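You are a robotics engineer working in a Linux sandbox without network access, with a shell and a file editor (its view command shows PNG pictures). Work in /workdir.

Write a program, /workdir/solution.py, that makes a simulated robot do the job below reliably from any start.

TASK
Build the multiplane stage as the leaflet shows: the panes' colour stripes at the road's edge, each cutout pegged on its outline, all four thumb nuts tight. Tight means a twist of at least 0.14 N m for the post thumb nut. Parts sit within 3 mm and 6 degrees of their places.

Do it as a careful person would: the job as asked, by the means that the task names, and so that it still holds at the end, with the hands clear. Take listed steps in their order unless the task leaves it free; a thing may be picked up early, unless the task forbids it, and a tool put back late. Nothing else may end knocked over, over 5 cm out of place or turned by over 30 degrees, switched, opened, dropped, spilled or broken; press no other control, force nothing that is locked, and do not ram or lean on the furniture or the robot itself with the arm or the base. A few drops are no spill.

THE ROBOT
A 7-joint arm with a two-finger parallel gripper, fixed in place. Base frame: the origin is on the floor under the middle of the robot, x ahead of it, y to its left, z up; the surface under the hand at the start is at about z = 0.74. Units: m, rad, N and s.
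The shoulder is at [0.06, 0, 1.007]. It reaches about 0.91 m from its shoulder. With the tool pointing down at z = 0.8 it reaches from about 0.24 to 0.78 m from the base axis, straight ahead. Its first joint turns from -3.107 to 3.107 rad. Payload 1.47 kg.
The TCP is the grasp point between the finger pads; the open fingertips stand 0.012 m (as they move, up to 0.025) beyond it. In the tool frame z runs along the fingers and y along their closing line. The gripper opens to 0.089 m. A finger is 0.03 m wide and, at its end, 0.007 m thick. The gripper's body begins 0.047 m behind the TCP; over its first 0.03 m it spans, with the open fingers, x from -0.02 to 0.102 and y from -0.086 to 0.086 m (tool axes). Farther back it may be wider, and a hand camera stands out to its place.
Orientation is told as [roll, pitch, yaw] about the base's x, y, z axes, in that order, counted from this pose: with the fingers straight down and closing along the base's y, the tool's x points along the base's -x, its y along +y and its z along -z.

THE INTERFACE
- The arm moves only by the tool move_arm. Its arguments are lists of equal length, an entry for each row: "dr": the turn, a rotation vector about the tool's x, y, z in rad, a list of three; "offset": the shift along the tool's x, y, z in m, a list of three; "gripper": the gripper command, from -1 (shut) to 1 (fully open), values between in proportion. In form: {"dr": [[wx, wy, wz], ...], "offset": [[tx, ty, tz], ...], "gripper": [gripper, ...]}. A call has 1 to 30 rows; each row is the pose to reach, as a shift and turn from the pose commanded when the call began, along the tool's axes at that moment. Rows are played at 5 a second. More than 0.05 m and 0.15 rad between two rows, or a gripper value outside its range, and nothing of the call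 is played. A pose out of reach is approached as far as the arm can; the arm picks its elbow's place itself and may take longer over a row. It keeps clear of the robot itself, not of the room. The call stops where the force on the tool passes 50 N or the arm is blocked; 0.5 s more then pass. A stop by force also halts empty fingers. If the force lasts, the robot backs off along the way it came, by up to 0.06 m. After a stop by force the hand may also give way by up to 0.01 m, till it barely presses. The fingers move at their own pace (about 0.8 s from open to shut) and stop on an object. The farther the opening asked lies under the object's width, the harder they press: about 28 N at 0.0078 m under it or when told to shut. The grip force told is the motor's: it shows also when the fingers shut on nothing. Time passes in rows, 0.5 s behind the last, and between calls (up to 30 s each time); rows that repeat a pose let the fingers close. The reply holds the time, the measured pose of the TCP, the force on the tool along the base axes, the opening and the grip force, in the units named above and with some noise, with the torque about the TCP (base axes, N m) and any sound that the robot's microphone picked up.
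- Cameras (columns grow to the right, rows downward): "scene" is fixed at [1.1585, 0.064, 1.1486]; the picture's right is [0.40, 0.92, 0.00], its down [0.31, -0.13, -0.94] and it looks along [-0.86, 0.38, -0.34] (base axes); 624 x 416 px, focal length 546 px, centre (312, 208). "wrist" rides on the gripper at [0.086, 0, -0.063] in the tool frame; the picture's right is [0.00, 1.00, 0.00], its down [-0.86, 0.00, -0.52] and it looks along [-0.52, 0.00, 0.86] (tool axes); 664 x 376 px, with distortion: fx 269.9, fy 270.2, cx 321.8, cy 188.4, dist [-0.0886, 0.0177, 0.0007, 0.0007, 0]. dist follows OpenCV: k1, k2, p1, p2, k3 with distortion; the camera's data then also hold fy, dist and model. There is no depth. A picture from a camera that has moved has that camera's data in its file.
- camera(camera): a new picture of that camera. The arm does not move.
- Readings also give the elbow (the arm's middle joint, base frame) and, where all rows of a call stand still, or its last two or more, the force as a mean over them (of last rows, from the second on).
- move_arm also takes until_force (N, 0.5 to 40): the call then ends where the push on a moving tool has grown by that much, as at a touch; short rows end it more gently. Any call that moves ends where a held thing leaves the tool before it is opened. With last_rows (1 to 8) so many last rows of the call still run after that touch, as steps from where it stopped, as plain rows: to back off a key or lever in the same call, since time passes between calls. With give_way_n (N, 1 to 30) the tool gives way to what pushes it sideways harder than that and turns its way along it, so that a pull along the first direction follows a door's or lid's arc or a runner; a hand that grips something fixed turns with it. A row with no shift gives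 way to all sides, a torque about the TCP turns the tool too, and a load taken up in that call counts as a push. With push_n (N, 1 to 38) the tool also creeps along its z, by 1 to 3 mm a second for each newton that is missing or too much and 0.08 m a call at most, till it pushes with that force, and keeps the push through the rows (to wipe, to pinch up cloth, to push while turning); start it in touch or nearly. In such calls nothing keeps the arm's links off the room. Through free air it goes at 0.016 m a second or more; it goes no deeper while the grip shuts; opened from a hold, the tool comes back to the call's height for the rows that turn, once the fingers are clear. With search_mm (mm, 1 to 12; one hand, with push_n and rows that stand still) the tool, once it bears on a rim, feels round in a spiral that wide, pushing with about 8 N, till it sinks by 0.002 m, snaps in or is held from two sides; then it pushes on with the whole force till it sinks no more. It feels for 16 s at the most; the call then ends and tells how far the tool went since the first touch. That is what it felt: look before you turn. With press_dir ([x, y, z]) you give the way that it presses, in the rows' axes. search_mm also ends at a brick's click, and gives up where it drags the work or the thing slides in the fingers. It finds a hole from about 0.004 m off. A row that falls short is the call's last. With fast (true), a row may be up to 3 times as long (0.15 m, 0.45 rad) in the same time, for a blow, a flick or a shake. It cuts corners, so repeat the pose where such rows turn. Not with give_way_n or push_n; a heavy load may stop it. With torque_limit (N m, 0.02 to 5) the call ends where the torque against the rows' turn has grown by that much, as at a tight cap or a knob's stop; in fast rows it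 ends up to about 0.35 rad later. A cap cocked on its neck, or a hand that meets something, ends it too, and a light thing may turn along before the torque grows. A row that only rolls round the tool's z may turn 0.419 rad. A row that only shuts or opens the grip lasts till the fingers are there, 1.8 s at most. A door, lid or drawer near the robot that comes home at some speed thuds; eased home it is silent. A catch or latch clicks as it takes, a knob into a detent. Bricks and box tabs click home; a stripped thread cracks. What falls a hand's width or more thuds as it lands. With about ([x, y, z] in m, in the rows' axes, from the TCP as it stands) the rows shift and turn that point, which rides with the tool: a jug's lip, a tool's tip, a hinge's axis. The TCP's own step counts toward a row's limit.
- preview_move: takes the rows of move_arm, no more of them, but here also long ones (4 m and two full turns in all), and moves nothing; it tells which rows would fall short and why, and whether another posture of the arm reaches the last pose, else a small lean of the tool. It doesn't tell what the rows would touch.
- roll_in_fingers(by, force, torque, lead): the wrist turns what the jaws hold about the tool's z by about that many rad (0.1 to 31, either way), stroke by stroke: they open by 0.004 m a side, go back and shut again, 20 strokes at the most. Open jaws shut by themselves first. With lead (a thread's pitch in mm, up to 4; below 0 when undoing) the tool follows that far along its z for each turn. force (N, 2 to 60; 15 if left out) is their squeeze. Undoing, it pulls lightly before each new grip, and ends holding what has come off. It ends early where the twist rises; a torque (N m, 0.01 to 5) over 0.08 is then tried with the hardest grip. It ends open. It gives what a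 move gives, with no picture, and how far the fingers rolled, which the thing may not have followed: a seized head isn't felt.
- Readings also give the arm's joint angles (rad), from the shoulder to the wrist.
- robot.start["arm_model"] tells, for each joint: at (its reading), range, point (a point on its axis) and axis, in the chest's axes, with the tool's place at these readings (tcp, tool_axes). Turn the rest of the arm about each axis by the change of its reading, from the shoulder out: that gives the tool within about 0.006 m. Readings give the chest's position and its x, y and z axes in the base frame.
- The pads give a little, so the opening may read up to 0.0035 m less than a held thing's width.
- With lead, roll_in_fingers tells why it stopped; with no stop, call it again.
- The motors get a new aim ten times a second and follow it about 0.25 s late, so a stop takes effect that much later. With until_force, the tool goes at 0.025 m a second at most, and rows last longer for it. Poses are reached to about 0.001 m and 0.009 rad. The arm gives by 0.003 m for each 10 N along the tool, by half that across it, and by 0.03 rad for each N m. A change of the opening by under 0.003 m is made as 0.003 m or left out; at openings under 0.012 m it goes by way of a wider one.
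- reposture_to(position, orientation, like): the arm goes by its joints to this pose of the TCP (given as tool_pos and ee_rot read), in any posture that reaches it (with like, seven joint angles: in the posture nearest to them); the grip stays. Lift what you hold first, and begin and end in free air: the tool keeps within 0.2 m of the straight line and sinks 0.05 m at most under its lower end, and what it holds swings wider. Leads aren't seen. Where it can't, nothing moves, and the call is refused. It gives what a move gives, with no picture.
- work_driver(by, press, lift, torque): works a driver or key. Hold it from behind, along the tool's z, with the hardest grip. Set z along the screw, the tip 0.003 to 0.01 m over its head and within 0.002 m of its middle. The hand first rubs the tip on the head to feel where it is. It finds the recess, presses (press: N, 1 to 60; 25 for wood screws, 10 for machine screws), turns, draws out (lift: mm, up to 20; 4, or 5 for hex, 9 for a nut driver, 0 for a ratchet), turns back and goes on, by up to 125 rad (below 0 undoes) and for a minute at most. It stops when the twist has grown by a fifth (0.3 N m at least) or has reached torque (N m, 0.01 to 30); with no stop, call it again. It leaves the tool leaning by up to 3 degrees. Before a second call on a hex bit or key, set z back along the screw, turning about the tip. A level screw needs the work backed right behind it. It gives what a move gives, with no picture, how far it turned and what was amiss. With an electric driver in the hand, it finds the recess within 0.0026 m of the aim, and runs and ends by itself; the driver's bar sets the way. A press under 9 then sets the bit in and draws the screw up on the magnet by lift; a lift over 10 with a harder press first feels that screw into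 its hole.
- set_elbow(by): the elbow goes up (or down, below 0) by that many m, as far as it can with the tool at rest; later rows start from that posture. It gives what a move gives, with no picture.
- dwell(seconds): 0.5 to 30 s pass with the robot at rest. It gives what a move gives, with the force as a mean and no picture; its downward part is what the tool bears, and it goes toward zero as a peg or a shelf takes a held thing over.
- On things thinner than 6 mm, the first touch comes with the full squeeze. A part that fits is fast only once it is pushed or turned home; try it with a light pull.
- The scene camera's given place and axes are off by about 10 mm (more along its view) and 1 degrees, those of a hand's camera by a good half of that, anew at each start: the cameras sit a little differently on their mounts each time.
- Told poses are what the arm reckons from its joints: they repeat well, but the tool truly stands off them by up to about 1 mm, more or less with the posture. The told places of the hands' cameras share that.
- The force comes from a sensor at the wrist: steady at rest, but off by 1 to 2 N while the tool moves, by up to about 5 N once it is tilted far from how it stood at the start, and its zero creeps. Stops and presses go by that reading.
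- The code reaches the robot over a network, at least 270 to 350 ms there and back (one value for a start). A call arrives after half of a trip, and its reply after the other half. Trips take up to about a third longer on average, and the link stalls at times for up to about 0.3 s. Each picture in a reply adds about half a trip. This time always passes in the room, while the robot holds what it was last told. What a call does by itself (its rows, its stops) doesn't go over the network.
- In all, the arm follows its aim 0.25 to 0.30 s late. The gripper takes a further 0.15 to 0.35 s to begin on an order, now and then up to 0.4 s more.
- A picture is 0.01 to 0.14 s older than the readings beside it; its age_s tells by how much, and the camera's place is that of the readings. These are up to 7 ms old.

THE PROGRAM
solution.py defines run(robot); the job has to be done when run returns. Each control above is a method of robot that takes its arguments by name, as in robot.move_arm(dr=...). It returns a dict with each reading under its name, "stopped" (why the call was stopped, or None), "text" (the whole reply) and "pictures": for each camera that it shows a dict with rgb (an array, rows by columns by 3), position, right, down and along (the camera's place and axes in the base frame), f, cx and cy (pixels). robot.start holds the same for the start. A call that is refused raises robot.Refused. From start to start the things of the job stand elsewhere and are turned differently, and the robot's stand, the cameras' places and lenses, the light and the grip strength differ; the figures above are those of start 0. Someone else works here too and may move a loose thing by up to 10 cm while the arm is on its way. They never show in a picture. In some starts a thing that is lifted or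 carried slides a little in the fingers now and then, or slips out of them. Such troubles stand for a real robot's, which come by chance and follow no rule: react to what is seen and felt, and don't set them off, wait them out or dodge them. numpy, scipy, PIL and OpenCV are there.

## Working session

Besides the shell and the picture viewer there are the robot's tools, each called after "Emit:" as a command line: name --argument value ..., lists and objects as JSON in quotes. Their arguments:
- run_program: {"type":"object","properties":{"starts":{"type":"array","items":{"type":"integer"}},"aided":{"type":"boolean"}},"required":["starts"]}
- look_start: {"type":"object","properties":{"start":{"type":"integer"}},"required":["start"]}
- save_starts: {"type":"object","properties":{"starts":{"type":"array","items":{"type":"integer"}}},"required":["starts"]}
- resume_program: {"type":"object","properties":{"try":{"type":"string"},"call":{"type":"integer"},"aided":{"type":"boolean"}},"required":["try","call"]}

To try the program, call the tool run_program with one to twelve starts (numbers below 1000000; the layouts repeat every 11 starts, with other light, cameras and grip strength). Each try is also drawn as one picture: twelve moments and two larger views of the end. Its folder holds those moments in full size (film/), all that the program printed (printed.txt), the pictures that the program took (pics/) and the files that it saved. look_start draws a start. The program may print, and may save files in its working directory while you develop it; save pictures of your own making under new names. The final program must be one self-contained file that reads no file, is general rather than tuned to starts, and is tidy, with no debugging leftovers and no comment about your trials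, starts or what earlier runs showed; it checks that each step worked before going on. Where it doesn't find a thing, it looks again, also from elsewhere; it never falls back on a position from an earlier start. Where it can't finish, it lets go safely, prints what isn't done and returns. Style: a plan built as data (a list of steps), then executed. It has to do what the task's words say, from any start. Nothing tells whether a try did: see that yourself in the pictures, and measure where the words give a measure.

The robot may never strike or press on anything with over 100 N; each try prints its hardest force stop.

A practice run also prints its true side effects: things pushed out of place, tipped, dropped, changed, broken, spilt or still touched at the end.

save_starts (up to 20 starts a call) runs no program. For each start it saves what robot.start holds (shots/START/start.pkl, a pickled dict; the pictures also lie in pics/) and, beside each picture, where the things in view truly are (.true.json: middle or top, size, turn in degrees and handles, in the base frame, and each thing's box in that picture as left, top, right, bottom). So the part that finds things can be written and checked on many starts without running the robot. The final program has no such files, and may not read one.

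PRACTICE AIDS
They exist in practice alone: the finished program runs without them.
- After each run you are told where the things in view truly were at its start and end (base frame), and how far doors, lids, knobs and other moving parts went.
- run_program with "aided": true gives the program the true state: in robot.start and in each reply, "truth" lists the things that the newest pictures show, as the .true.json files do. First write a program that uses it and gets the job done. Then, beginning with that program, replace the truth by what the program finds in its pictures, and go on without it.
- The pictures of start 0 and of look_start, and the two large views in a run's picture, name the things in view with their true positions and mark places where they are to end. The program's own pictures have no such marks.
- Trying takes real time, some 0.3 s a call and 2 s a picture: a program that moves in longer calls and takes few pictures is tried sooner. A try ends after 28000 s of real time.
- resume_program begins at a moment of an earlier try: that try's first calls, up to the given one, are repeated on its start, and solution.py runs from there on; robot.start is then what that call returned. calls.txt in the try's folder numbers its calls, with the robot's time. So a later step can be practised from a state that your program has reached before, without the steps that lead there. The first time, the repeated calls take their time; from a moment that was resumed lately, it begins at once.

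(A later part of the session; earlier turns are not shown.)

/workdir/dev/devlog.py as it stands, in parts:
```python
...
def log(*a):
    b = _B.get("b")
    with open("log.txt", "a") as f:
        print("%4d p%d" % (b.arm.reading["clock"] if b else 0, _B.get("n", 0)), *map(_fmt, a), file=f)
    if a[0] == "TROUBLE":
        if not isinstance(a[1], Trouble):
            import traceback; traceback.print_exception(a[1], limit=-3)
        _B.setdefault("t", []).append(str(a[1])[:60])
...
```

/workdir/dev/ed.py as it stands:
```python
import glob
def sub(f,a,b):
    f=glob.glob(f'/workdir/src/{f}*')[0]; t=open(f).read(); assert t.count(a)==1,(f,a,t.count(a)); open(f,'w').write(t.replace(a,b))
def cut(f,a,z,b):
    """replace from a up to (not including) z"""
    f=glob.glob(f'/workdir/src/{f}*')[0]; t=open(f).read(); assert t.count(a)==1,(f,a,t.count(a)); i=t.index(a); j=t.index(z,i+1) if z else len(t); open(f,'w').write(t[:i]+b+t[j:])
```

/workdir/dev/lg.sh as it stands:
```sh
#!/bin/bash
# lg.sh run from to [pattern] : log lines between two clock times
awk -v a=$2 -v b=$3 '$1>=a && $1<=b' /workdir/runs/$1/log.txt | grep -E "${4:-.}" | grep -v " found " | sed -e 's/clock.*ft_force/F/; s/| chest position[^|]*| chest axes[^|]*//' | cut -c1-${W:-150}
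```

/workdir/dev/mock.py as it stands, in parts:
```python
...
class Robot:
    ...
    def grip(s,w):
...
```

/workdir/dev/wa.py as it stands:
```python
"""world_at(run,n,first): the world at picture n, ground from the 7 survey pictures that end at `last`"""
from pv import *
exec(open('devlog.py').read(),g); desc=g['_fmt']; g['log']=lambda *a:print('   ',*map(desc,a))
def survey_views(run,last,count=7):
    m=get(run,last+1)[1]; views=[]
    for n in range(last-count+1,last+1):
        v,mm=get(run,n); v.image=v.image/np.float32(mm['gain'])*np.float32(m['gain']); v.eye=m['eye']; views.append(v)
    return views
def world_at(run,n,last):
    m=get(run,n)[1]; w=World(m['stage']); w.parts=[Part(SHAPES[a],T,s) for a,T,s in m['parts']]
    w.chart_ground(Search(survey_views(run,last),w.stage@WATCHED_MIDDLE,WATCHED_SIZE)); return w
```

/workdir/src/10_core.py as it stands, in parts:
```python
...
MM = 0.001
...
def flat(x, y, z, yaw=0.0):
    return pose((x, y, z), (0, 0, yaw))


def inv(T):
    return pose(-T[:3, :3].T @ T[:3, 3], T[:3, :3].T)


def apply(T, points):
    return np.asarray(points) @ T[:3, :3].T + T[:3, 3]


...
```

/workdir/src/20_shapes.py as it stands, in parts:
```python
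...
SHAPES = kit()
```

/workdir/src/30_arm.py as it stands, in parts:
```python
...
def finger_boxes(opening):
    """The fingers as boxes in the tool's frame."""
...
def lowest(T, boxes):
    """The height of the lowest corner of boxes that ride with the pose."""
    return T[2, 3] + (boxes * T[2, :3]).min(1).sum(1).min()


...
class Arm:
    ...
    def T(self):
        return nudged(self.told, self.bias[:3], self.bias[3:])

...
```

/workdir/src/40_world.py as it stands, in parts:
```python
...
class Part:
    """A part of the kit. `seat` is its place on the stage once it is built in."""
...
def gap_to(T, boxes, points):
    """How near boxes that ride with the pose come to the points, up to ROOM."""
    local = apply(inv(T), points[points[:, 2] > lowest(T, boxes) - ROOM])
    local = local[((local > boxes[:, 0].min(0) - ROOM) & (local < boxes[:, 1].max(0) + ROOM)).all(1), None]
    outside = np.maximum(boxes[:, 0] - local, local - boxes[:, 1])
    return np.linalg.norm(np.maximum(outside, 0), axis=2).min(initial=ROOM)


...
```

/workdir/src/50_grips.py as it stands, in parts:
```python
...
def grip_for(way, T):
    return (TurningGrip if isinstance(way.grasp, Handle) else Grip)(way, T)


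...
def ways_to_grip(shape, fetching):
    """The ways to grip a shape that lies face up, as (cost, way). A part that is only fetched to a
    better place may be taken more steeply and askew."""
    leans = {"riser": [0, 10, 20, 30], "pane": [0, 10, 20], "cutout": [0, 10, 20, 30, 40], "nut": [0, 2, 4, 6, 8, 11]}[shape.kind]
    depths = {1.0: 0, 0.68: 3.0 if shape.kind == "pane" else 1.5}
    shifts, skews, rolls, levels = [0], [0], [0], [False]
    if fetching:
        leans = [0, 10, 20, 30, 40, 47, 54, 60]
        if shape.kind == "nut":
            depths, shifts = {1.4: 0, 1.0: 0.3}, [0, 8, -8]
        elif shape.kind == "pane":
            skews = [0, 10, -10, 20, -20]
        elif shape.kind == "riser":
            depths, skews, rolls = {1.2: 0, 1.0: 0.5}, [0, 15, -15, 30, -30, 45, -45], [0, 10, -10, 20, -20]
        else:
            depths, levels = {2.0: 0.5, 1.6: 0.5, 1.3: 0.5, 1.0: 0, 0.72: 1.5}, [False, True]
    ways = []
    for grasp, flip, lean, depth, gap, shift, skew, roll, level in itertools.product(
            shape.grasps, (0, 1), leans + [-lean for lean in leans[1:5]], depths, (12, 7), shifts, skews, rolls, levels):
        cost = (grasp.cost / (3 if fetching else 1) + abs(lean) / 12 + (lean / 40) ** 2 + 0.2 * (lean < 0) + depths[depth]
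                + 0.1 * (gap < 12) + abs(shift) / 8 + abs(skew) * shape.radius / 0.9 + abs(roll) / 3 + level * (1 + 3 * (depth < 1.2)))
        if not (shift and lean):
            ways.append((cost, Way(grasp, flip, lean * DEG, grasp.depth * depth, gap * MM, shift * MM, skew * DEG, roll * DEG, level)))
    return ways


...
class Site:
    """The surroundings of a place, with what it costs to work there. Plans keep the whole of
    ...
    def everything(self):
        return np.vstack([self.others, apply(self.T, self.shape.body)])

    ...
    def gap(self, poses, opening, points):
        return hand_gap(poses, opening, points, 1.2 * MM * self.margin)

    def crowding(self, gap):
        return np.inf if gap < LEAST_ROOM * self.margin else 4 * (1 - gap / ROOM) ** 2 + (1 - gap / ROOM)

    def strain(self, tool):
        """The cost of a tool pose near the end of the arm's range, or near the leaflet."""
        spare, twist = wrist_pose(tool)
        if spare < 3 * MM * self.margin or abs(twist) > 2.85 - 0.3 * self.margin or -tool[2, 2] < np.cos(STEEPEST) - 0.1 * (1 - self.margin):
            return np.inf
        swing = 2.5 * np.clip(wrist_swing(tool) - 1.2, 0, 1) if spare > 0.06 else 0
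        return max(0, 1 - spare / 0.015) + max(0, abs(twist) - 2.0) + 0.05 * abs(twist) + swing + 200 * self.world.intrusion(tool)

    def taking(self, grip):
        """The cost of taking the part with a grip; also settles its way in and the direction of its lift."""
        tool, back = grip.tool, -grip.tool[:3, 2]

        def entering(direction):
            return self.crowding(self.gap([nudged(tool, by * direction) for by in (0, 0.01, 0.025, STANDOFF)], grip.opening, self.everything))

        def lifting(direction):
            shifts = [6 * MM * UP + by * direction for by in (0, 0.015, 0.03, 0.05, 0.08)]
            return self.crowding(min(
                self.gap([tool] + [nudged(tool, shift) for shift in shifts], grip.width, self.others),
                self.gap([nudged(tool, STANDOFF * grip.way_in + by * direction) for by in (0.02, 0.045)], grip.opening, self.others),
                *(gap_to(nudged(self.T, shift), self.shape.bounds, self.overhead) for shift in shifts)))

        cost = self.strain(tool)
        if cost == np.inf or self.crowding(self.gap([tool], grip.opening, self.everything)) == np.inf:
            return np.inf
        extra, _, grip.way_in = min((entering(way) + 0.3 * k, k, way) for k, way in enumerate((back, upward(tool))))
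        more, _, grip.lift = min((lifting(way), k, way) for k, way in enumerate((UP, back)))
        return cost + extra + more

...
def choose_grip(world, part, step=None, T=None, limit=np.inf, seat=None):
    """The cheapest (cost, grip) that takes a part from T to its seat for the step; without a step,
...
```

```bash
cd /workdir
cd dev; W=170 ./lg.sh 027_start109 1000 2100 "TROUBLE|TAKE|PUT DOWN|INSPECT|STEP|missing|gripped|refit|gone" | head -90
```

```text
1014 p129 STEP low riser(-74,0) 12
1014 p129 TAKE low riser <392.2 -120.4 4.6 y25.4 t10.8> g0,0/0 f0 l40 d13 sk-45
1048 p130 refit low riser 0.754 0.857 0.856 [-0.0 -0.3 0.1 2.6 -1.9 -1.9] tilt 10.7
1051 p131 refit low riser 0.744 0.879 0.907 [0.2 0.1 -0.0 4.4 -1.8 -0.7] tilt 10.6
1059 p131 gripped 0.0188 0.018 [-0.2 -0.2 0.5 -1.3 -0.5 5.9]
1061 p131 TROUBLE the low riser slipped out of the fingers
1136 p141 INSPECT low riser 0.773 0.84 0.988 <383.4 -117.6 -1.5 y-4.2 t1.1>
1136 p141 missing []
1136 p141 STEP low riser(-74,0) 12
1136 p141 TAKE low riser <383.4 -117.6 -1.1 y-4.2 t0.0> g0,24/0 f0 l30 d13 sk-30 ro-10
1174 p142 refit low riser 0.704 0.658 0.658 [0.2 0.0 0.0 3.5 0.9 -3.5] tilt 0.209
1177 p143 refit low riser 0.661 0.648 0.644 [-0.2 -0.0 0.2 4.2 -3.3 1.6] tilt 0.308
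1183 p143 gripped 0 0.018 [-0.7 0.1 0.3 0.9 2.2 0.0]
1187 p143 TROUBLE the low riser was not gripped as meant
1266 p153 INSPECT low riser 0.788 0.814 0.988 <379.6 -115.2 -1.3 y-179.9 t1.4>
1266 p153 missing []
1266 p153 STEP low riser(-74,0) 12
1266 p153 TAKE low riser <379.6 -115.2 -1.0 y-179.9 t0.0> g0,36/0 f1 l20 d13 sk-45 ro-20
1304 p154 refit low riser 0.84 0.838 0.839 [-0.1 0.0 -0.0 -1.7 -2.3 -1.0] tilt 0.161
1306 p155 refit low riser 0.839 0.828 0.819 [0.1 0.0 -0.1 -0.9 2.6 0.1] tilt 0.157
1314 p155 gripped 0 0.018 [0.2 0.8 0.2 -0.9 0.3 -1.8]
1317 p155 TROUBLE the low riser was not gripped as meant
1392 p165 INSPECT low riser 0.85 0.803 0.984 <380.0 -85.6 -1.4 y0.4 t0.2>
1392 p165 missing []
1392 p165 STEP low riser(-74,0) 12
1392 p165 TAKE low riser <380.0 -85.6 -1.1 y0.4 t0.0> g0,0/0 f0 l30 d13 sk-45 ro-20
1427 p166 refit low riser 0.814 0.773 0.773 [-0.2 -0.1 0.0 -0.6 0.1 -1.7] tilt 0.0369
1430 p167 refit low riser 0.779 0.754 0.735 [0.1 -0.0 0.0 -2.9 -3.4 1.0] tilt 0.258
1437 p167 gripped 0 0.018 [0.2 0.0 0.3 -1.0 -1.1 2.4]
1441 p167 TROUBLE the low riser was not gripped as meant
1515 p177 INSPECT low riser 0.921 0.856 0.983 <381.8 -91.8 -0.6 y179.7 t2.6>
1515 p177 missing []
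1515 p177 STEP low riser(-74,0) 8.33
1515 p177 TAKE low riser <381.8 -91.8 1.4 y179.7 t2.6> g0,24/0 f1 l30 d9
1535 p178 refit low riser 0.897 0.847 0.852 [0.0 0.1 -0.9 1.0 0.4 1.7] tilt 2.59
1537 p179 refit low riser 0.874 0.855 0.806 [0.1 0.0 -2.2 -11.4 2.1 0.3] tilt 1.95
1537 p179 TROUBLE the low riser lies otherwise than it seemed
1537 p179 STEP low riser(-74,0) 12
1537 p179 TAKE low riser <381.9 -91.7 -0.8 y179.8 t0.0> g0,12/0 f1 l30 d13 sk-30 ro-10
1571 p180 refit low riser 0.704 0.687 0.687 [0.4 0.5 -0.2 1.3 1.0 0.3] tilt 0.0946
1574 p181 refit low riser 0.643 0.652 0.619 [-0.4 -0.1 -0.1 4.5 7.3 0.8] tilt 0.488
1581 p181 gripped 0 0.018 [0.1 0.1 -0.5 -1.2 1.5 0.4]
1585 p181 TROUBLE the low riser was not gripped as meant
1660 p191 INSPECT low riser 0.833 0.777 0.978 <379.1 -90.9 -0.7 y0.0 t3.0>
1660 p191 missing []
1660 p191 STEP low riser(-74,0) 12
1660 p191 TAKE low riser <379.1 -90.9 1.3 y0.0 t3.0> g0,-12/0 f0 l30 d13 sk-30 ro-10
1695 p192 refit low riser 0.688 0.664 0.671 [-0.1 0.1 -0.8 -1.1 -0.4 -7.1] tilt 2.96
1697 p193 refit low riser 0.674 0.675 0.643 [-0.1 0.1 -2.0 -20.9 -2.5 3.4] tilt 2.08
1704 p193 gripped 0 0.018 [0.6 -0.5 -0.0 1.9 -0.3 -1.9]
1708 p193 TROUBLE the low riser was not gripped as meant
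1783 p203 INSPECT low riser 0.812 0.754 0.978 <379.1 -89.3 -1.1 y0.0 t0.1>
1783 p203 missing []
1783 p203 STEP low riser(-74,0) 12
1783 p203 TAKE low riser <379.1 -89.3 -1.0 y0.0 t0.0> g0,-48/0 f0 l20 d13 sk-45 ro-20
1819 p204 refit low riser 0.848 0.838 0.838 [-0.2 -0.3 -0.0 -1.1 -3.1 -0.7] tilt 0.191
1822 p205 refit low riser 0.841 0.832 0.828 [-0.0 -0.1 -0.1 1.4 0.8 -0.6] tilt 0.0918
1829 p205 gripped 0 0.018 [0.1 -1.0 -0.2 0.5 -0.2 -1.6]
1833 p205 TROUBLE the low riser was not gripped as meant
1905 p215 INSPECT low riser 0.912 0.857 0.976 <380.9 -72.0 -1.3 y-0.7 t0.1>
1905 p215 missing []
1905 p215 STEP low riser(-74,0) 12
1905 p215 TAKE low riser <380.9 -72.0 -1.1 y-0.7 t0.0> g0,-24/0 f0 l30 d13 sk-45 ro-20
1941 p216 refit low riser 0.806 0.795 0.796 [-0.4 -0.1 0.1 -0.1 -1.0 -0.5] tilt 0.0565
1944 p217 refit low riser 0.788 0.78 0.771 [0.1 0.0 -0.1 1.4 -5.5 -1.0] tilt 0.328
1952 p217 gripped 0 0.018 [-0.4 -0.4 0.2 2.0 2.6 0.3]
1955 p217 TROUBLE the low riser was not gripped as meant
2029 p227 INSPECT low riser 0.832 0.786 0.98 <379.9 -69.8 -0.6 y179.7 t3.2>
2029 p227 missing []
2029 p227 STEP low riser(-74,0) 12
2029 p227 TAKE low riser <379.9 -69.8 1.4 y179.7 t3.2> g0,-12/0 f1 l30 d13 sk-30 ro-10
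2064 p228 refit first 0.497 0.551
2064 p228 refit low riser 0.497 0.551 0.554 [0.4 0.0 -0.4 9.0 2.8 -7.5] tilt 3.7
2067 p229 refit first 0.484 0.557
2067 p229 refit low riser 0.484 0.557 0.563 [-0.0 -0.4 -1.5 7.4 1.8 -6.1] tilt 4.11
2075 p229 gripped 0 0.018 [-0.2 0.0 0.8 1.3 0.6 6.2]
2078 p229 TROUBLE the low riser was not gripped as meant
```

```bash
cd /workdir/dev; export OMP_NUM_THREADS=1; cat pv.py; python pv.py full 027_start109:131 027_start109:143 027_start109:155 027_start109:179
```

```text
"""pv.py run pics... : sheet of the program's pictures with the world overlaid (held part in magenta)."""
from common import *
g=src(); globals().update(g)
def run_dir(r): return sorted(glob.glob(f'/workdir/runs/*_start{r}' if '_' not in r else f'/workdir/runs/{r}'))[-1]
def get(r,n):
    d=run_dir(r); m=[x for x in pickle.load(open(d+'/meta.pkl','rb')) if x['n']==n][0]
    f=[f for f in sorted(glob.glob(d+'/pics/*wrist.png'),key=lambda f:int(os.path.basename(f).split('_')[0])) if not os.path.basename(f).startswith('000')][n-1]
    v=View(pic(f),m['eye']); v.image=v.image*np.float32(m['gain']); v.tool=v.told@inv(MOUNT)
    v=v.hidden_by(v.tool,np.vstack([finger_boxes(m['opening']+MM),BODY_BOXES[:1]]))
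    return v,m
if __name__=='__main__':
    ims=[]; a=sys.argv[1:]; mode='full'
    for x in a:
        if x in('full','tcp','raw'): mode=x; continue
        r,n=x.split(':'); v,m=get(r,int(n))
        items=[(SHAPES[m['held']].edges,v.tool@m['hold'])] if m['held'] else [(SHAPES[n_].edges,T) for n_,T,s in m['parts']]
        if mode=='raw': im=np.clip(v.image,0,255).astype(np.uint8)[...,::-1].copy()
        elif mode=='full': im=overlay(v,items,1)
        else:
            im=overlay(v,items,3); c=(v.project(apply(v.tool,[(0,0,.028)]))[0]*3).astype(int); im=cv2.copyMakeBorder(im,300,300,300,300,0)[c[1]+100:c[1]+476,c[0]+134:c[0]+466].copy()
        cv2.putText(im,x,(3,14),0,.5,(0,255,255),1); ims.append(im)
    per=1328//ims[0].shape[1]; ims+=[ims[0]*0]*(-len(ims)%min(per,len(ims)))
    cv2.imwrite('/workdir/tmp/a.png',np.vstack([np.hstack(ims[i:i+per]) for i in range(0,len(ims),per)]))
```

View /workdir/tmp/a.png

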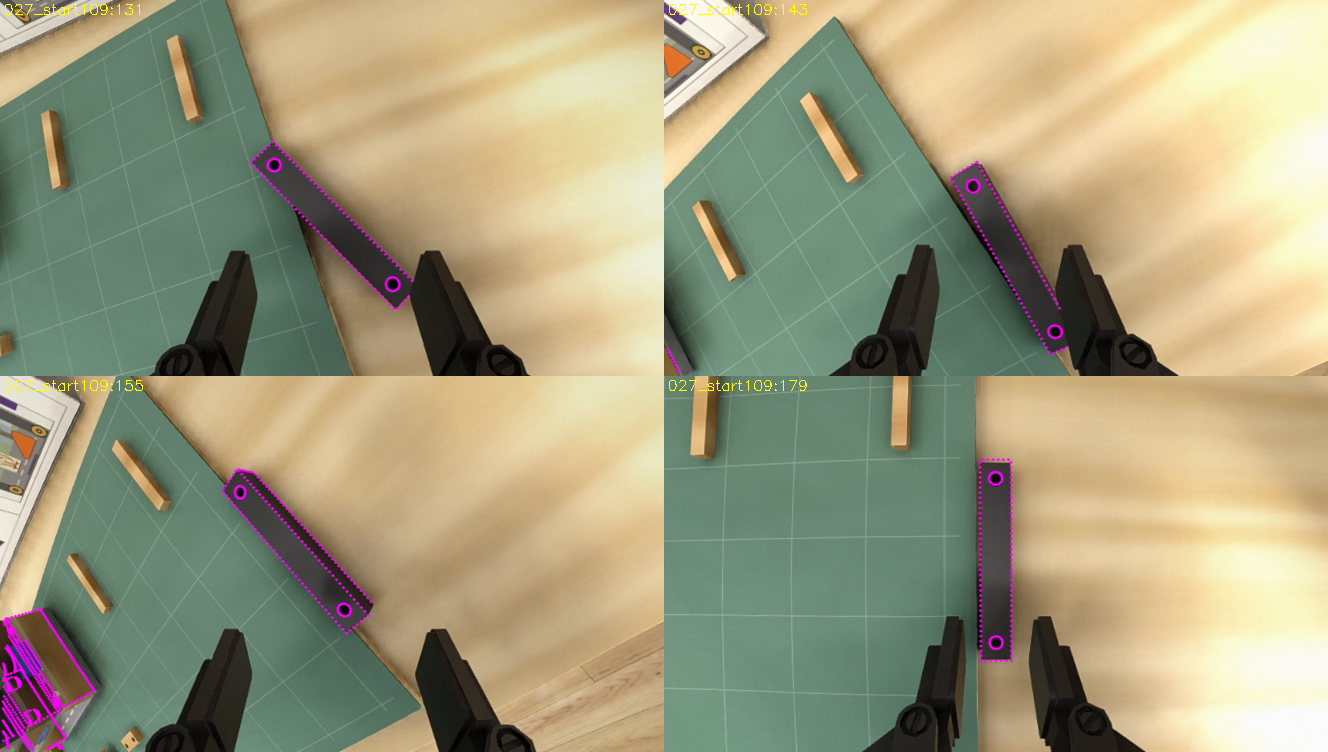

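```bash
cd /workdir/dev; cat > t_stat.py <<'EOF'
import glob,re,sys,collections
rows=[]
for d in sorted(glob.glob('/workdir/runs/02[0-9]_start*')):
    try: L=open(d+'/log.txt').read().splitlines()
    except: continue
    for i,l in enumerate(L):
        if ' TAKE ' in l:
            t0=None; res='?'
            for m in L[i+1:]:
                if ' gripped ' in m and 'TROUBLE' not in m: t0=int(m.split()[0])
                if 'TROUBLE' in m: res=m.split('TROUBLE')[1].split(' the ',1)[1][-34:]+(' +%d'%(int(m.split()[0])-t0) if t0 else ''); break
                if ' hold ' in m: res='ok'; break
            rows.append((d.split('/')[-1].replace('_start',':'),l.split(' TAKE ')[1],res))
pat=sys.argv[1]
c=collections.Counter()
for r in rows:
    if re.search(pat,r[1]):
        c[r[2]=='ok']+=1
        if len(sys.argv)<3 or r[2]!='ok': print(*r,sep=' | ')
print(c)
EOF
python t_stat.py ' sk| ro' | grep -v "027:109" | cut -c1-150
```

```text
020:67 | tall riser <430.5 -197.0 11.4 y38.5 t0.0> g0,0/0 f1 l10 d16 sk15 | ok
020:67 | medium riser <429.5 -24.8 5.4 y5.3 t0.0> g0,-48/0 f0 l30 d16 sk-15 | ok
020:76 | low riser <392.4 -120.5 5.0 y25.3 t10.4> g0,0/0 f0 l40 d13 sk-45 | w riser slipped out of the fingers +4
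021:78 | tall riser <430.0 -196.4 11.6 y38.3 t0.0> g0,0/0 f1 l10 d16 sk15 | ok
021:78 | medium riser <428.7 -24.0 5.6 y5.7 t0.0> g0,-48/0 f0 l30 d16 sk-15 | m riser slipped out of the fingers +5
021:78 | medium riser <438.7 -34.9 5.0 y3.6 t0.0> g0,-36/0 f0 l30 d16 sk-15 | ok
021:82 | low riser <452.2 -125.0 -0.4 y29.5 t0.0> g0,0/0 f1 l40 d16 sk45 ro-10 | ok
021:83 | blue pane <351.7 18.4 -1.0 y179.0 t7.8> g97,0/0 f1 l20 d12 sk-20 | ok
021:83 | low riser <383.5 -146.8 7.0 y42.0 t9.7> g0,0/0 f1 l30 d16 sk30 | ok
021:84 | tall riser <451.1 -159.0 12.4 y18.7 t0.0> g0,0/0 f0 l30 d13 sk-45 | ok
021:84 | low riser <224.3 -149.6 9.5 y0.5 t0.0> g0,48/0 f1 l40 d13 sk45 ro-20 | low riser was not gripped as meant +4
021:84 | medium riser <260.7 -149.4 15.5 y-0.1 t0.0> g0,12/0 f0 l10 d13 ro-20 | ok
021:85 | tall riser <455.0 -138.1 11.1 y167.2 t0.0> g0,12/0 f1 l30 d16 sk-15 | ok
021:86 | tall riser <386.8 -101.8 18.0 y70.1 t7.3> g0,48/0 f1 l30 d16 sk30 | ok
021:87 | low riser <392.2 -120.3 4.5 y25.4 t9.2> g0,-36/0 f0 l40 d16 sk-45 | ok
022:89 | tall riser <430.4 -196.3 10.8 y38.4 t0.0> g0,0/0 f1 l10 d16 sk15 | ok
022:89 | medium riser <428.6 -23.6 6.0 y5.9 t0.0> g0,-48/0 f0 l30 d16 sk-15 | ok
022:93 | low riser <452.6 -124.5 -0.6 y29.4 t0.0> g0,0/0 f1 l40 d16 sk45 ro-10 | ok
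022:94 | blue pane <352.4 17.4 -0.4 y178.9 t7.6> g97,0/0 f1 l20 d12 sk-20 | ok
022:94 | low riser <384.2 -147.9 7.2 y41.8 t10.6> g0,24/0 f1 l30 d16 sk45 | ok
022:95 | tall riser <450.8 -158.9 11.3 y18.9 t0.0> g0,0/0 f0 l30 d13 sk-45 | ok
022:96 | tall riser <455.1 -138.0 11.1 y167.0 t0.0> g0,12/0 f1 l30 d16 sk-15 | ok
022:97 | tall riser <386.6 -102.5 18.1 y70.0 t7.4> g0,48/0 f1 l30 d16 sk30 | ok
022:98 | low riser <391.8 -120.0 4.6 y25.5 t10.6> g0,0/0 f0 l40 d13 sk-45 | ok
027:104 | low riser <452.8 -124.3 -0.8 y29.6 t0.0> g0,0/0 f1 l40 d16 sk45 ro-10 | ok
027:105 | blue pane <351.7 17.8 -2.0 y178.9 t7.6> g97,0/0 f1 l20 d12 sk-20 | ok
027:105 | low riser <383.6 -147.0 6.4 y41.9 t10.4> g0,24/0 f1 l30 d16 sk45 | ok
027:106 | tall riser <451.0 -159.3 11.2 y18.9 t0.0> g0,0/0 f0 l30 d13 sk-45 | all riser was not gripped as meant +5
027:106 | tall riser <460.6 -156.5 12.4 y173.5 t2.6> g0,36/0 f1 l30 d16 sk-15 | ok
027:107 | tall riser <455.3 -138.3 10.9 y167.1 t0.0> g0,12/0 f1 l30 d16 sk-15 | ok
027:108 | tall riser <386.6 -102.6 18.2 y70.0 t7.1> g0,48/0 f1 l30 d16 sk30 | l riser slipped out of the fingers +4
027:111 | tall riser <430.1 -197.1 12.0 y38.3 t0.0> g0,0/0 f1 l10 d16 sk15 | ok
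027:111 | medium riser <429.2 -25.0 6.2 y5.5 t0.0> g0,-48/0 f0 l30 d16 sk-15 | ok
Counter({True: 28, False: 14})
```

```bash
cd /workdir/dev; python t_stat.py '.' fails | grep -E "^02[27]|Counter" | grep -v "027:109.*low riser" | grep -vE " sk| ro-?[0-9]" | cut -c1-150
```

```text
022:101 | thumb nut <-171.7 8.6 3.0 y1.0 t0.0> g0,0/90 f1 l10 d7 sh-8 | thumb nut was not gripped as meant +3
022:102 | thumb nut <117.1 38.5 3.0 y0.4 t0.0> g0,0/29 f0 l10 d7 | thumb nut was not gripped as meant +4
022:102 | sun <166.7 -54.0 3.5 y-174.1 t21.2> g0,0/165 f0 l10 d6 | sun was not gripped as meant +3
022:102 | thumb nut <135.1 57.5 3.0 y-9.8 t0.0> g0,0/135 f1 l10 d7 | thumb nut was not gripped as meant +3
022:102 | sun <192.9 -60.0 3.4 y45.9 t21.9> g0,0/150 f1 l10 d6 | sun was not gripped as meant +3
022:102 | sun <182.2 -64.4 3.4 y78.3 t21.8> g0,0/29 f1 l-10 d6 | sun was not gripped as meant +4
022:102 | sun <196.9 -56.0 3.5 y-90.6 t21.8> g0,0/165 f1 l0 d4 | sun was not gripped as meant +4
022:102 | sun <198.3 -56.5 3.6 y45.6 t21.8> g0,0/135 f1 l20 d6 | sun was not gripped as meant +4
022:102 | sun <221.2 -59.9 4.4 y73.1 t0.0> g0,0/90 f1 l0 d6 | sun was not gripped as meant +3
022:102 | sun <193.4 -48.8 4.1 y-68.6 t0.0> g0,0/45 f0 l0 d6 | sun isn't where it was
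022:102 | sun <199.6 -56.3 3.5 y-90.3 t21.9> g0,0/150 f0 l10 d6 | sun was not gripped as meant +3
022:89 | thumb nut <-123.9 -56.5 -0.2 y60.0 t90.0> g0,0/1000 f1 l58 d2 sh-6 axial | arm fell short
022:93 | tall riser <305.2 -149.5 20.2 y0.1 t0.0> g0,0/0 f0 l0 d9 gap7 | omething in the way of the fingers
022:93 | green pane <-350.8 -175.4 -1.1 y-166.2 t7.3> g97,0/0 f1 l0 d12 | arm fell short
022:93 | green pane <-351.1 -175.7 -1.6 y-166.3 t6.8> g97,0/0 f1 l-20 d12 | arm fell short
022:95 | thumb nut <117.1 -38.1 3.5 y0.0 t0.0> g0,0/119 f1 l0 d10 | umb nut slipped out of the fingers +4
022:95 | tall riser <33.2 -83.8 20.3 y-89.9 t0.0> g0,0/0 f0 l0 d13 | l riser slipped out of the fingers +4
022:97 | blue pane <254.8 15.5 0.9 y0.1 t0.0> g-97,0/0 f0 l10 d12 | ue pane slipped out of the fingers +5
022:97 | green pane <-255.0 -154.1 1.5 y0.1 t0.0> g-97,0/0 f0 l0 d12 | en pane slipped out of the fingers +5
022:99 | thumb nut <113.9 -4.9 3.3 y-2.1 t0.0> g0,0/105 f1 l0 d10 | thumb nut isn't where it was
022:99 | thumb nut <-116.1 -71.0 3.3 y-1.2 t0.0> g0,0/119 f1 l0 d10 | thumb nut isn't where it was
022:99 | thumb nut <122.0 58.2 3.3 y-15.7 t0.0> g0,0/119 f1 l0 d10 | umb nut slipped out of the fingers +5
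022:99 | medium riser <264.6 -149.7 14.4 y0.0 t0.0> g0,0/0 f0 l0 d9 | m riser slipped out of the fingers +4
022:99 | cat <75.4 -197.0 6.5 y0.2 t0.0> g-3,0/90 f1 l0 d6 | cat slipped out of the fingers +5
022:99 | thumb nut <108.0 116.2 0.0 y-141.8 t75.2> g0,0/1015 f1 l-15 d5 sh-6 | thumb nut isn't where it was
022:99 | thumb nut <100.4 120.0 -0.1 y84.1 t74.5> g0,0/1015 f1 l50 d3 sh-6 |  nut lies otherwise than it seemed
027:103 | tall riser <451.9 -181.8 10.9 y28.8 t0.0> g0,0/0 f0 l0 d13 | tall riser isn't where it was
027:103 | thumb nut <38.3 -128.6 3.0 y107.1 t0.0> g0,0/14 f0 l0 d7 gap7 | omething in the way of the fingers
027:104 | green pane <-351.8 -175.4 -1.9 y-166.3 t7.1> g97,0/0 f1 l0 d12 | arm fell short
027:104 | green pane <-351.8 -175.1 -1.4 y-166.2 t7.1> g97,0/0 f1 l-20 d12 | arm fell short
027:105 | medium riser <145.2 -150.1 14.1 y0.1 t0.0> g0,0/0 f0 l0 d9 | omething in the way of the fingers
027:105 | green pane <-329.1 -127.2 1.2 y176.1 t8.9> g97,0/0 f1 l0 d12 | arm fell short
027:107 | tall riser <185.3 -149.7 20.0 y0.1 t0.0> g0,0/0 f0 l0 d13 | tall riser isn't where it was
027:108 | sun <141.6 -14.6 3.6 y175.6 t21.5> g0,0/75 f1 l-10 d4 gap7 | sun slipped out of the fingers +4
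027:108 | cloud <-32.6 -162.4 2.5 y-134.9 t19.0> g0,-3/0 f0 l20 d4 | cloud was not gripped as meant +4
027:108 | sun <145.5 20.3 3.6 y178.6 t21.8> g0,0/105 f0 l10 d8 lev1 | sun was not gripped as meant +4
027:109 | thumb nut <-117.0 -38.2 2.8 y-1.2 t0.0> g0,0/75 f0 l0 d10 | umb nut slipped out of the fingers +4
027:109 | thumb nut <-113.0 79.2 2.9 y-0.2 t0.0> g0,0/75 f1 l0 d10 | umb nut slipped out of the fingers +4
027:113 | thumb nut <117.1 38.4 2.6 y0.3 t0.0> g0,0/29 f0 l10 d7 | umb nut slipped out of the fingers +5
027:114 | tall riser <451.4 -181.5 11.8 y28.9 t0.0> g0,0/0 f0 l0 d13 | l riser slipped out of the fingers +5
027:114 | tall riser <503.0 -154.8 -8.9 y-154.5 t89.6> g0,0/999 f0 l40 d5 sh-10 | l riser slipped out of the fingers +5
027:114 | tall riser <70.0 -75.0 50.1 y179.3 t90.0> g0,48/1000 f1 l-28 d9 sh-6 | iser lies otherwise than it seemed
027:114 | thumb nut <-62.0 -158.6 4.2 y87.5 t0.0> g0,0/135 f1 l0 d7 | umb nut slipped out of the fingers +5
027:114 | thumb nut <135.0 -68.6 4.0 y61.0 t0.1> g0,0/14 f1 l0 d5 | umb nut slipped out of the fingers +4
027:114 | thumb nut <-82.2 -183.9 -3.1 y-171.2 t145.8> g0,0/1015 f1 l15 d3 sh-10 |  nut lies otherwise than it seemed
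027:114 | thumb nut <-83.2 -177.3 8.9 y8.4 t30.2> g0,0/29 f0 l10 d10 | thumb nut was not gripped as meant +3
Counter({True: 984, False: 101})
```

```bash
cd /workdir/dev; export OMP_NUM_THREADS=1; cat > e_tmp.py <<'EOF'
from ed import *
sub('50','''            depths, skews, rolls = {1.2: 0, 1.0: 0.5}, [0, 15, -15, 30, -30, 45, -45], [0, 10, -10, 20, -20]
''','''            depths, skews, rolls = {1.2: 0, 1.0: 0.5, 0.7: 1.5, 0.53: 2.5}, [0, 15, -15, 30, -30, 45, -45], [0, 10, -10, 20, -20]
''')
sub('50','''        if not (shift and lean):
''','''        if not (shift and lean or depth < 1 and (skew or roll)):
''')
sub('50','''        if cost == np.inf or self.crowding(self.gap([tool], grip.opening, self.everything)) == np.inf:
            return np.inf
''','''        if cost == np.inf or self.crowding(self.gap([tool], grip.opening, self.everything)) == np.inf:
            return np.inf
        if grip.way.skew and gap_to(tool @ grip.holds[0], self.shape.bounds + [[3 * MM], [-3 * MM]], self.others) == 0:
            return np.inf
''')
EOF
python e_tmp.py; cat > t_edge.py <<'EOF'
from wa import *
import time
run=sys.argv[1]
L=open(f'/workdir/runs/{run}/log.txt').read().splitlines()
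last=int([l for l in L if ' calibrate ' in l][-1].split()[1][1:]); n=int([l for l in L if ' missing ' in l][0].split()[1][1:])
w=world_at(run,n+1,last)
print(run,desc(w.stage))
for p in w.loose:
    if p.shape.kind in('riser','pane') and apply(inv(w.stage),p.T[:3,3])[0]>340:
        t=time.time(); c,gr=choose_grip(w,p); print('  ',p.shape.name,desc(inv(w.stage)@p.T),'%.1f'%c,desc(gr) if gr else None,'%.0fs'%(time.time()-t))
if len(sys.argv)>2:
    w.parts=[p for p in w.parts if not(p.shape.kind=='riser' and apply(inv(w.stage),p.T[:3,3])[0]>330)]
    for y in (-200,-150,-100,-50,0):
        p=Part(SHAPES['low riser'],w.stage@flat(.379,y*MM,-.001,0)); w.parts.append(p)
        t=time.time(); c,gr=choose_grip(w,p); print('   edge',y,'%.1f'%c,desc(gr) if gr else None,'%.0fs'%(time.time()-t)); w.parts.remove(p)
EOF
(for r in 103 104 105 106 107 109; do python t_edge.py 027_start$r e; done > ../tmp/o1.txt 2>&1 & for r in 108 110 111 112 113; do python t_edge.py 027_start$r e; done > ../tmp/o2.txt 2>&1; wait); cat ../tmp/o1.txt ../tmp/o2.txt
```

```text
027_start103 <670.6 -0.5 759.1 y-90.0 t0.0>
   edge -200 inf None 53s
   edge -150 3.1 g0,24/0 f0 l0 d7 2s
   edge -100 2.5 g0,0/0 f0 l0 d7 1s
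   edge -50 3.1 g0,-24/0 f0 l0 d7 1s
   edge 0 11.2 g0,-48/0 f0 l20 d13 ro-20 19s
027_start104 <349.3 520.7 759.2 y-0.0 t0.0>
   edge -200 4.2 g0,-48/0 f0 l10 d9 2s
   edge -150 5.6 g0,-48/0 f0 l20 d7 2s
   edge -100 7.0 g0,-48/0 f0 l30 d7 2s
   edge -50 8.7 g0,-48/0 f0 l40 d7 3s
   edge 0 20.7 g0,-48/0 f0 l40 d13 gap7 sk-30 ro-20 11s
027_start105 <349.8 520.0 758.9 y0.0 t0.0>
   edge -200 inf None 32s
   edge -150 inf None 24s
   edge -100 inf None 20s
   edge -50 inf None 14s
   edge 0 inf None 11s
027_start106 <299.9 570.1 758.8 y-0.1 t0.0>
   edge -200 3.4 g0,-36/0 f0 l0 d7 1s
   edge -150 inf None 28s
   edge -100 7.9 g0,36/0 f0 l40 d7 5s
   edge -50 7.4 g0,-12/0 f0 l40 d7 2s
   edge 0 16.8 g0,-48/0 f0 l30 d13 sk-45 ro-20 10s
027_start107 <469.3 -299.3 759.0 y-90.1 t0.0>
   edge -200 3.4 g0,-36/0 f0 l0 d7 2s
   edge -150 inf None 32s
   edge -100 7.3 g0,36/0 f0 l30 d7 6s
   edge -50 7.2 g0,-12/0 f0 l40 d7 4s
   edge 0 16.1 g0,-48/0 f0 l30 d13 sk-30 ro-20 17s
027_start109 <349.5 520.7 759.3 y-0.0 t0.0>
   edge -200 4.2 g0,-48/0 f0 l10 d9 1s
   edge -150 inf None 24s
   edge -100 inf None 20s
   edge -50 inf None 14s
   edge 0 inf None 9s
027_start108 <350.8 570.4 759.0 y-0.0 t0.0>
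   edge -200 5.9 g0,0/0 f0 l30 d7 2s
   edge -150 inf None 19s
   edge -100 inf None 14s
   edge -50 inf None 10s
   edge 0 inf None 7s
027_start110 <301.0 519.8 758.7 y-0.1 t0.0>
   edge -200 3.4 g0,-36/0 f0 l0 d7 1s
   edge -150 16.7 g0,-48/0 f0 l20 d13 sk-45 ro-20 35s
   edge -100 inf None 29s
   edge -50 inf None 23s
   edge 0 inf None 17s
027_start111 <614.5 333.2 758.0 y-45.0 t0.0>
   edge -200 15.9 g0,-48/0 f0 l30 d13 gap7 ro20 axial 43s
   edge -150 inf None 37s
   edge -100 inf None 29s
   edge -50 10.8 g0,-12/0 f0 l47 d7 11s
   edge 0 17.0 g0,-48/0 f0 l40 d13 gap7 sk-15 ro-20 15s
027_start112 <448.5 520.5 758.7 y0.1 t0.0>
   edge -200 inf None 11s
   edge -150 inf None 7s
   edge -100 inf None 6s
   edge -50 inf None 5s
   edge 0 inf None 3s
027_start113 <351.2 570.0 759.4 y-0.1 t0.0>
   edge -200 6.1 g0,-48/0 f0 l20 d13 axial 3s
   edge -150 inf None 20s
   edge -100 inf None 13s
   edge -50 inf None 9s
   edge 0 20.5 g0,-48/0 f0 l40 d13 gap7 sk-45 ro-20 6s
```

```bash
cd /workdir/dev; export OMP_NUM_THREADS=1; cat > t_edge2.py <<'EOF'
from wa import *
import time
run='027_start109'
for n,last in ((142,138),(166,162),(204,200)):
    w=world_at(run,n,last)
    p=[p for p in w.loose if p.shape.name=='low riser'][0]
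    t=time.time(); c,gr=choose_grip(w,p); print('  ',p.shape.name,desc(inv(w.stage)@p.T),'%.1f'%c,desc(gr) if gr else None,'%.0fs'%(time.time()-t))
w=world_at(run,13,12)
print([(p.shape.name,desc(inv(w.stage)@p.T)) for p in w.loose if apply(inv(w.stage),p.T[:3,3])[0]>200])
w.parts=[p for p in w.parts if not(p.shape.kind=='riser' and apply(inv(w.stage),p.T[:3,3])[0]>330)]
p=Part(SHAPES['low riser'],w.stage@flat(.379,-.1,-.001,0)); w.parts.append(p); s=Site(w,p,p.T)
for c,way in ways_to_grip(p.shape,True):
    if way.depth<.007 and abs(way.grasp.point[1]+.048)<1e-4 and way.gap>.01 and way.flip==0 and way.lean>=0:
        G=grip_for(way,p.T); f=finger_boxes(G.opening); pts=s.everything[s.everything[:,2]>lowest(G.tool,f)-.0012]
        near=[q for q in pts if gap_to(G.tool,f,q[None])<.0015][:2]
        print(desc(G),s.strain(G.tool),s.gap([G.tool],G.opening,s.everything),lowest(G.tool,f),[np.round(apply(inv(w.stage),q)*1000) for q in near])
EOF
python t_edge2.py
```

```text
   low riser <383.4 -117.6 -1.1 y-4.2 t0.0> 6.0 g0,-48/0 f0 l20 d7 1s
   low riser <380.0 -85.6 -1.1 y0.4 t0.0> 7.4 g0,-48/0 f0 l30 d7 2s
   low riser <379.1 -89.3 -1.0 y0.0 t0.0> 7.2 g0,-48/0 f0 l30 d7 3s
[]
g0,-48/0 f0 l0 d7 inf 0.005999999999999882 0.751530774038837 []
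g0,-48/0 f0 l10 d7 vin inf 0.005999999999999771 0.7515254509566297 []
g0,-48/0 f0 l20 d7 vin inf 0.005999999999999882 0.7515092075645162 []
g0,-48/0 f0 l30 d7 vin 0.35342264647784544 0.005999999999999993 0.7514817379318444 []
g0,-48/0 f0 l40 d7 vin 0.06864370029546661 0.005999999999999882 0.7514442473923282 []
g0,-48/0 f0 l47 d7 vin 0.07253588634491762 0.005999999999999882 0.7514126841554088 []
g0,-48/0 f0 l54 d7 vin 0.07658749280149837 0.005999999999999882 0.7513772822955783 []
g0,-48/0 f0 l60 d7 vin 0.08010209906171574 0.005999999999999993 0.7513442856800591 []
```

```bash
cd /workdir/dev; export OMP_NUM_THREADS=1; cat > t_edge2.py <<'EOF'
from wa import *
import time
run='027_start109'
L=open(f'/workdir/runs/{run}/log.txt').read().splitlines()
last=int([l for l in L if ' calibrate ' in l][-1].split()[1][1:]); n=int([l for l in L if ' missing ' in l][0].split()[1][1:])
print(last,n)
w=world_at(run,n+1,last)
print([(p.shape.name,desc(inv(w.stage)@p.T)) for p in w.loose if apply(inv(w.stage),p.T[:3,3])[0]>.200])
w.parts=[p for p in w.parts if not(p.shape.kind=='riser' and apply(inv(w.stage),p.T[:3,3])[0]>.330)]
for y in (-.15,-.1,-.05,0):
  p=Part(SHAPES['low riser'],w.stage@flat(.379,y,-.001,0)); w.parts.append(p)
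  t=time.time(); c,gr=choose_grip(w,p); print('   edge',y,'%.1f'%c,desc(gr) if gr else None,'%.0fs'%(time.time()-t)); w.parts.remove(p)
EOF
python t_edge2.py; sed -i 's/\[0\]>340/[0]>.340/; s/\[0\]>330/[0]>.330/' t_edge.py; (for r in 103 104 105 106 107 109; do python t_edge.py 027_start$r e; done > ../tmp/o1.txt 2>&1 & for r in 108 110 111 112 113; do python t_edge.py 027_start$r e; done > ../tmp/o2.txt 2>&1; wait); cat ../tmp/o1.txt ../tmp/o2.txt | awk '/^027/{printf "\n%s",$0;next} /edge/{$1="";printf " |%s",$0;next} {printf "\n%s\n",$0}' | sed 's/ [0-9]*s |/ |/g'
```

```text
13 13
[('blue pane', '<255.0 15.6 0.9 y0.1 t0.0>'), ('tall riser', '<305.1 -149.9 19.7 y0.0 t0.0>'), ('medium riser', '<265.1 -150.0 13.7 y0.1 t0.0>'), ('low riser', '<392.3 -120.3 4.2 y25.4 t10.6>'), ('low riser', '<225.0 -150.0 7.7 y-0.0 t0.0>')]
   edge -0.15 5.6 g0,-48/0 f0 l20 d7 2s
   edge -0.1 7.0 g0,-48/0 f0 l30 d7 2s
   edge -0.05 8.7 g0,-48/0 f0 l40 d7 3s
   edge 0 17.8 g0,-48/0 f0 l30 d13 sk-45 ro-20 10s

027_start103 <670.6 -0.5 759.1 y-90.0 t0.0>
   tall riser <451.9 -181.8 10.9 y28.8 t0.0> 0.1 g0,0/0 f0 l0 d16 0s

   low riser <350.4 -209.0 7.9 y175.6 t0.0> 0.6 g0,24/0 f1 l0 d16 0s
 | -200 2.5 g0,0/0 f0 l0 d7 | -150 2.5 g0,0/0 f0 l0 d7 | -100 2.5 g0,0/0 f0 l0 d7 | -50 3.1 g0,-24/0 f0 l0 d7 | 0 11.2 g0,-48/0 f0 l20 d13 ro-20 17s
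027_start104 <349.3 520.7 759.2 y-0.0 t0.0>
   low riser <452.8 -125.0 -0.8 y29.4 t0.0> 11.0 g0,0/0 f1 l40 d16 sk45 ro-10 3s
 | -200 4.2 g0,-48/0 f0 l10 d9 | -150 5.6 g0,-48/0 f0 l20 d7 | -100 7.0 g0,-48/0 f0 l30 d7 | -50 8.7 g0,-48/0 f0 l40 d7 | 0 17.7 g0,-48/0 f0 l30 d13 sk-45 ro-20 10s
027_start105 <349.8 520.0 758.9 y0.0 t0.0>
   blue pane <352.1 17.8 -1.9 y178.9 t7.6> 5.1 g97,0/0 f1 l20 d12 sk-20 0s

   low riser <384.1 -147.6 6.3 y41.8 t10.4> 6.6 g0,0/0 f1 l30 d13 sk45 1s
 | -200 4.3 g0,-36/0 f0 l10 d7 | -150 5.6 g0,-48/0 f0 l20 d7 | -100 7.0 g0,-48/0 f0 l30 d7 | -50 8.7 g0,-48/0 f0 l40 d7 | 0 inf None 8s
027_start106 <299.9 570.1 758.8 y-0.1 t0.0>
   tall riser <450.9 -159.1 11.2 y18.9 t0.0> 6.6 g0,0/0 f0 l30 d13 sk-45 1s

   low riser <345.7 -149.9 8.2 y-0.0 t0.0> 0.6 g0,-24/0 f0 l0 d16 0s
 | -200 3.1 g0,-24/0 f0 l0 d7 | -150 4.1 g0,-24/0 f0 l10 d7 | -100 5.4 g0,-36/0 f0 l20 d7 | -50 6.8 g0,-48/0 f0 l30 d7 | 0 16.8 g0,-48/0 f0 l30 d13 sk-45 ro-20 10s
027_start107 <469.3 -299.3 759.0 y-90.1 t0.0>
   tall riser <454.9 -138.0 11.5 y167.1 t0.0> 4.4 g0,12/0 f1 l30 d16 sk-15 1s

   low riser <345.5 -149.6 8.0 y0.1 t0.0> 0.1 g0,0/0 f0 l0 d16 0s
 | -200 2.6 g0,0/0 f0 l0 d7 | -150 3.6 g0,0/0 f0 l10 d7 | -100 4.7 g0,-24/0 f0 l10 d7 | -50 5.9 g0,-36/0 f0 l20 d7 | 0 16.1 g0,-48/0 f0 l30 d13 sk-30 ro-20 16s
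027_start109 <349.5 520.7 759.3 y-0.0 t0.0>
   low riser <392.3 -120.3 4.2 y25.4 t10.6> 8.4 g0,0/0 f0 l40 d13 sk-45 2s
 | -200 4.2 g0,-48/0 f0 l10 d9 | -150 5.6 g0,-48/0 f0 l20 d7 | -100 7.0 g0,-48/0 f0 l30 d7 | -50 8.7 g0,-48/0 f0 l40 d7 | 0 17.8 g0,-48/0 f0 l30 d13 sk-45 ro-20 9s
027_start108 <350.8 570.4 759.0 y-0.0 t0.0>
   tall riser <386.7 -102.5 18.1 y70.0 t7.1> 6.1 g0,48/0 f1 l30 d16 sk30 1s

   low riser <451.9 -209.3 -0.9 y119.1 t0.0> 2.7 g0,36/0 f1 l20 d16 0s
 | -200 4.6 g0,-48/0 f0 l20 d9 | -150 7.0 g0,-48/0 f0 l30 d7 | -100 8.7 g0,-48/0 f0 l40 d7 | -50 15.4 g0,-48/0 f0 l30 d13 sk-45 ro-20 | 0 18.1 g0,-48/0 f0 l40 d13 sk-45 ro-20 6s
027_start110 <301.0 519.8 758.7 y-0.1 t0.0>
   low riser <420.7 -33.8 -0.2 y152.3 t2.3> 3.4 g0,12/0 f1 l30 d16 0s

   low riser <345.0 -149.4 8.4 y0.1 t0.0> 3.4 g0,0/0 f0 l0 d9 gap7 2s
 | -200 2.6 g0,0/0 f0 l0 d7 | -150 3.1 g0,-24/0 f0 l0 d7 | -100 4.2 g0,-24/0 f0 l10 d7 | -50 5.4 g0,-36/0 f0 l20 d7 | 0 15.9 g0,-48/0 f0 l30 d13 gap7 sk-30 ro-20 15s
027_start111 <614.5 333.2 758.0 y-45.0 t0.0>
   tall riser <430.0 -196.7 12.1 y38.3 t0.0> 2.4 g0,0/0 f1 l10 d16 sk15 0s

   medium riser <429.1 -25.0 6.0 y5.5 t0.0> 5.7 g0,-48/0 f0 l30 d16 sk-15 1s

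   low riser <344.7 -149.7 9.1 y0.1 t0.0> 0.0 g0,0/0 f0 l0 d16 0s
 | -200 4.7 g0,-48/0 f0 l20 d9 | -150 10.7 g0,0/0 f0 l30 d13 ro-20 | -100 11.9 g0,-48/0 f0 l30 d13 ro-20 | -50 10.8 g0,-12/0 f0 l47 d7 | 0 15.4 g0,-48/0 f0 l54 d13 ro-20 13s
027_start112 <448.5 520.5 758.7 y0.1 t0.0>
   low riser <412.2 -173.5 5.0 y81.7 t5.5> 6.2 g0,48/0 f1 l40 d16 1s
 | -200 12.6 g0,-48/0 f0 l30 d13 gap7 ro20 | -150 inf None | -100 inf None | -50 inf None | 0 inf None 3s
027_start113 <351.2 570.0 759.4 y-0.1 t0.0>
   low riser <405.4 -130.6 4.8 y92.0 t5.7> 3.9 g0,36/0 f1 l30 d16 0s
 | -200 4.6 g0,-48/0 f0 l20 d9 | -150 7.0 g0,-48/0 f0 l30 d7 | -100 8.7 g0,-48/0 f0 l40 d7 | -50 15.2 g0,-48/0 f0 l30 d13 sk-45 ro-20 | 0 18.5 g0,-48/0 f0 l40 d13 sk-45 ro-20 5s
```

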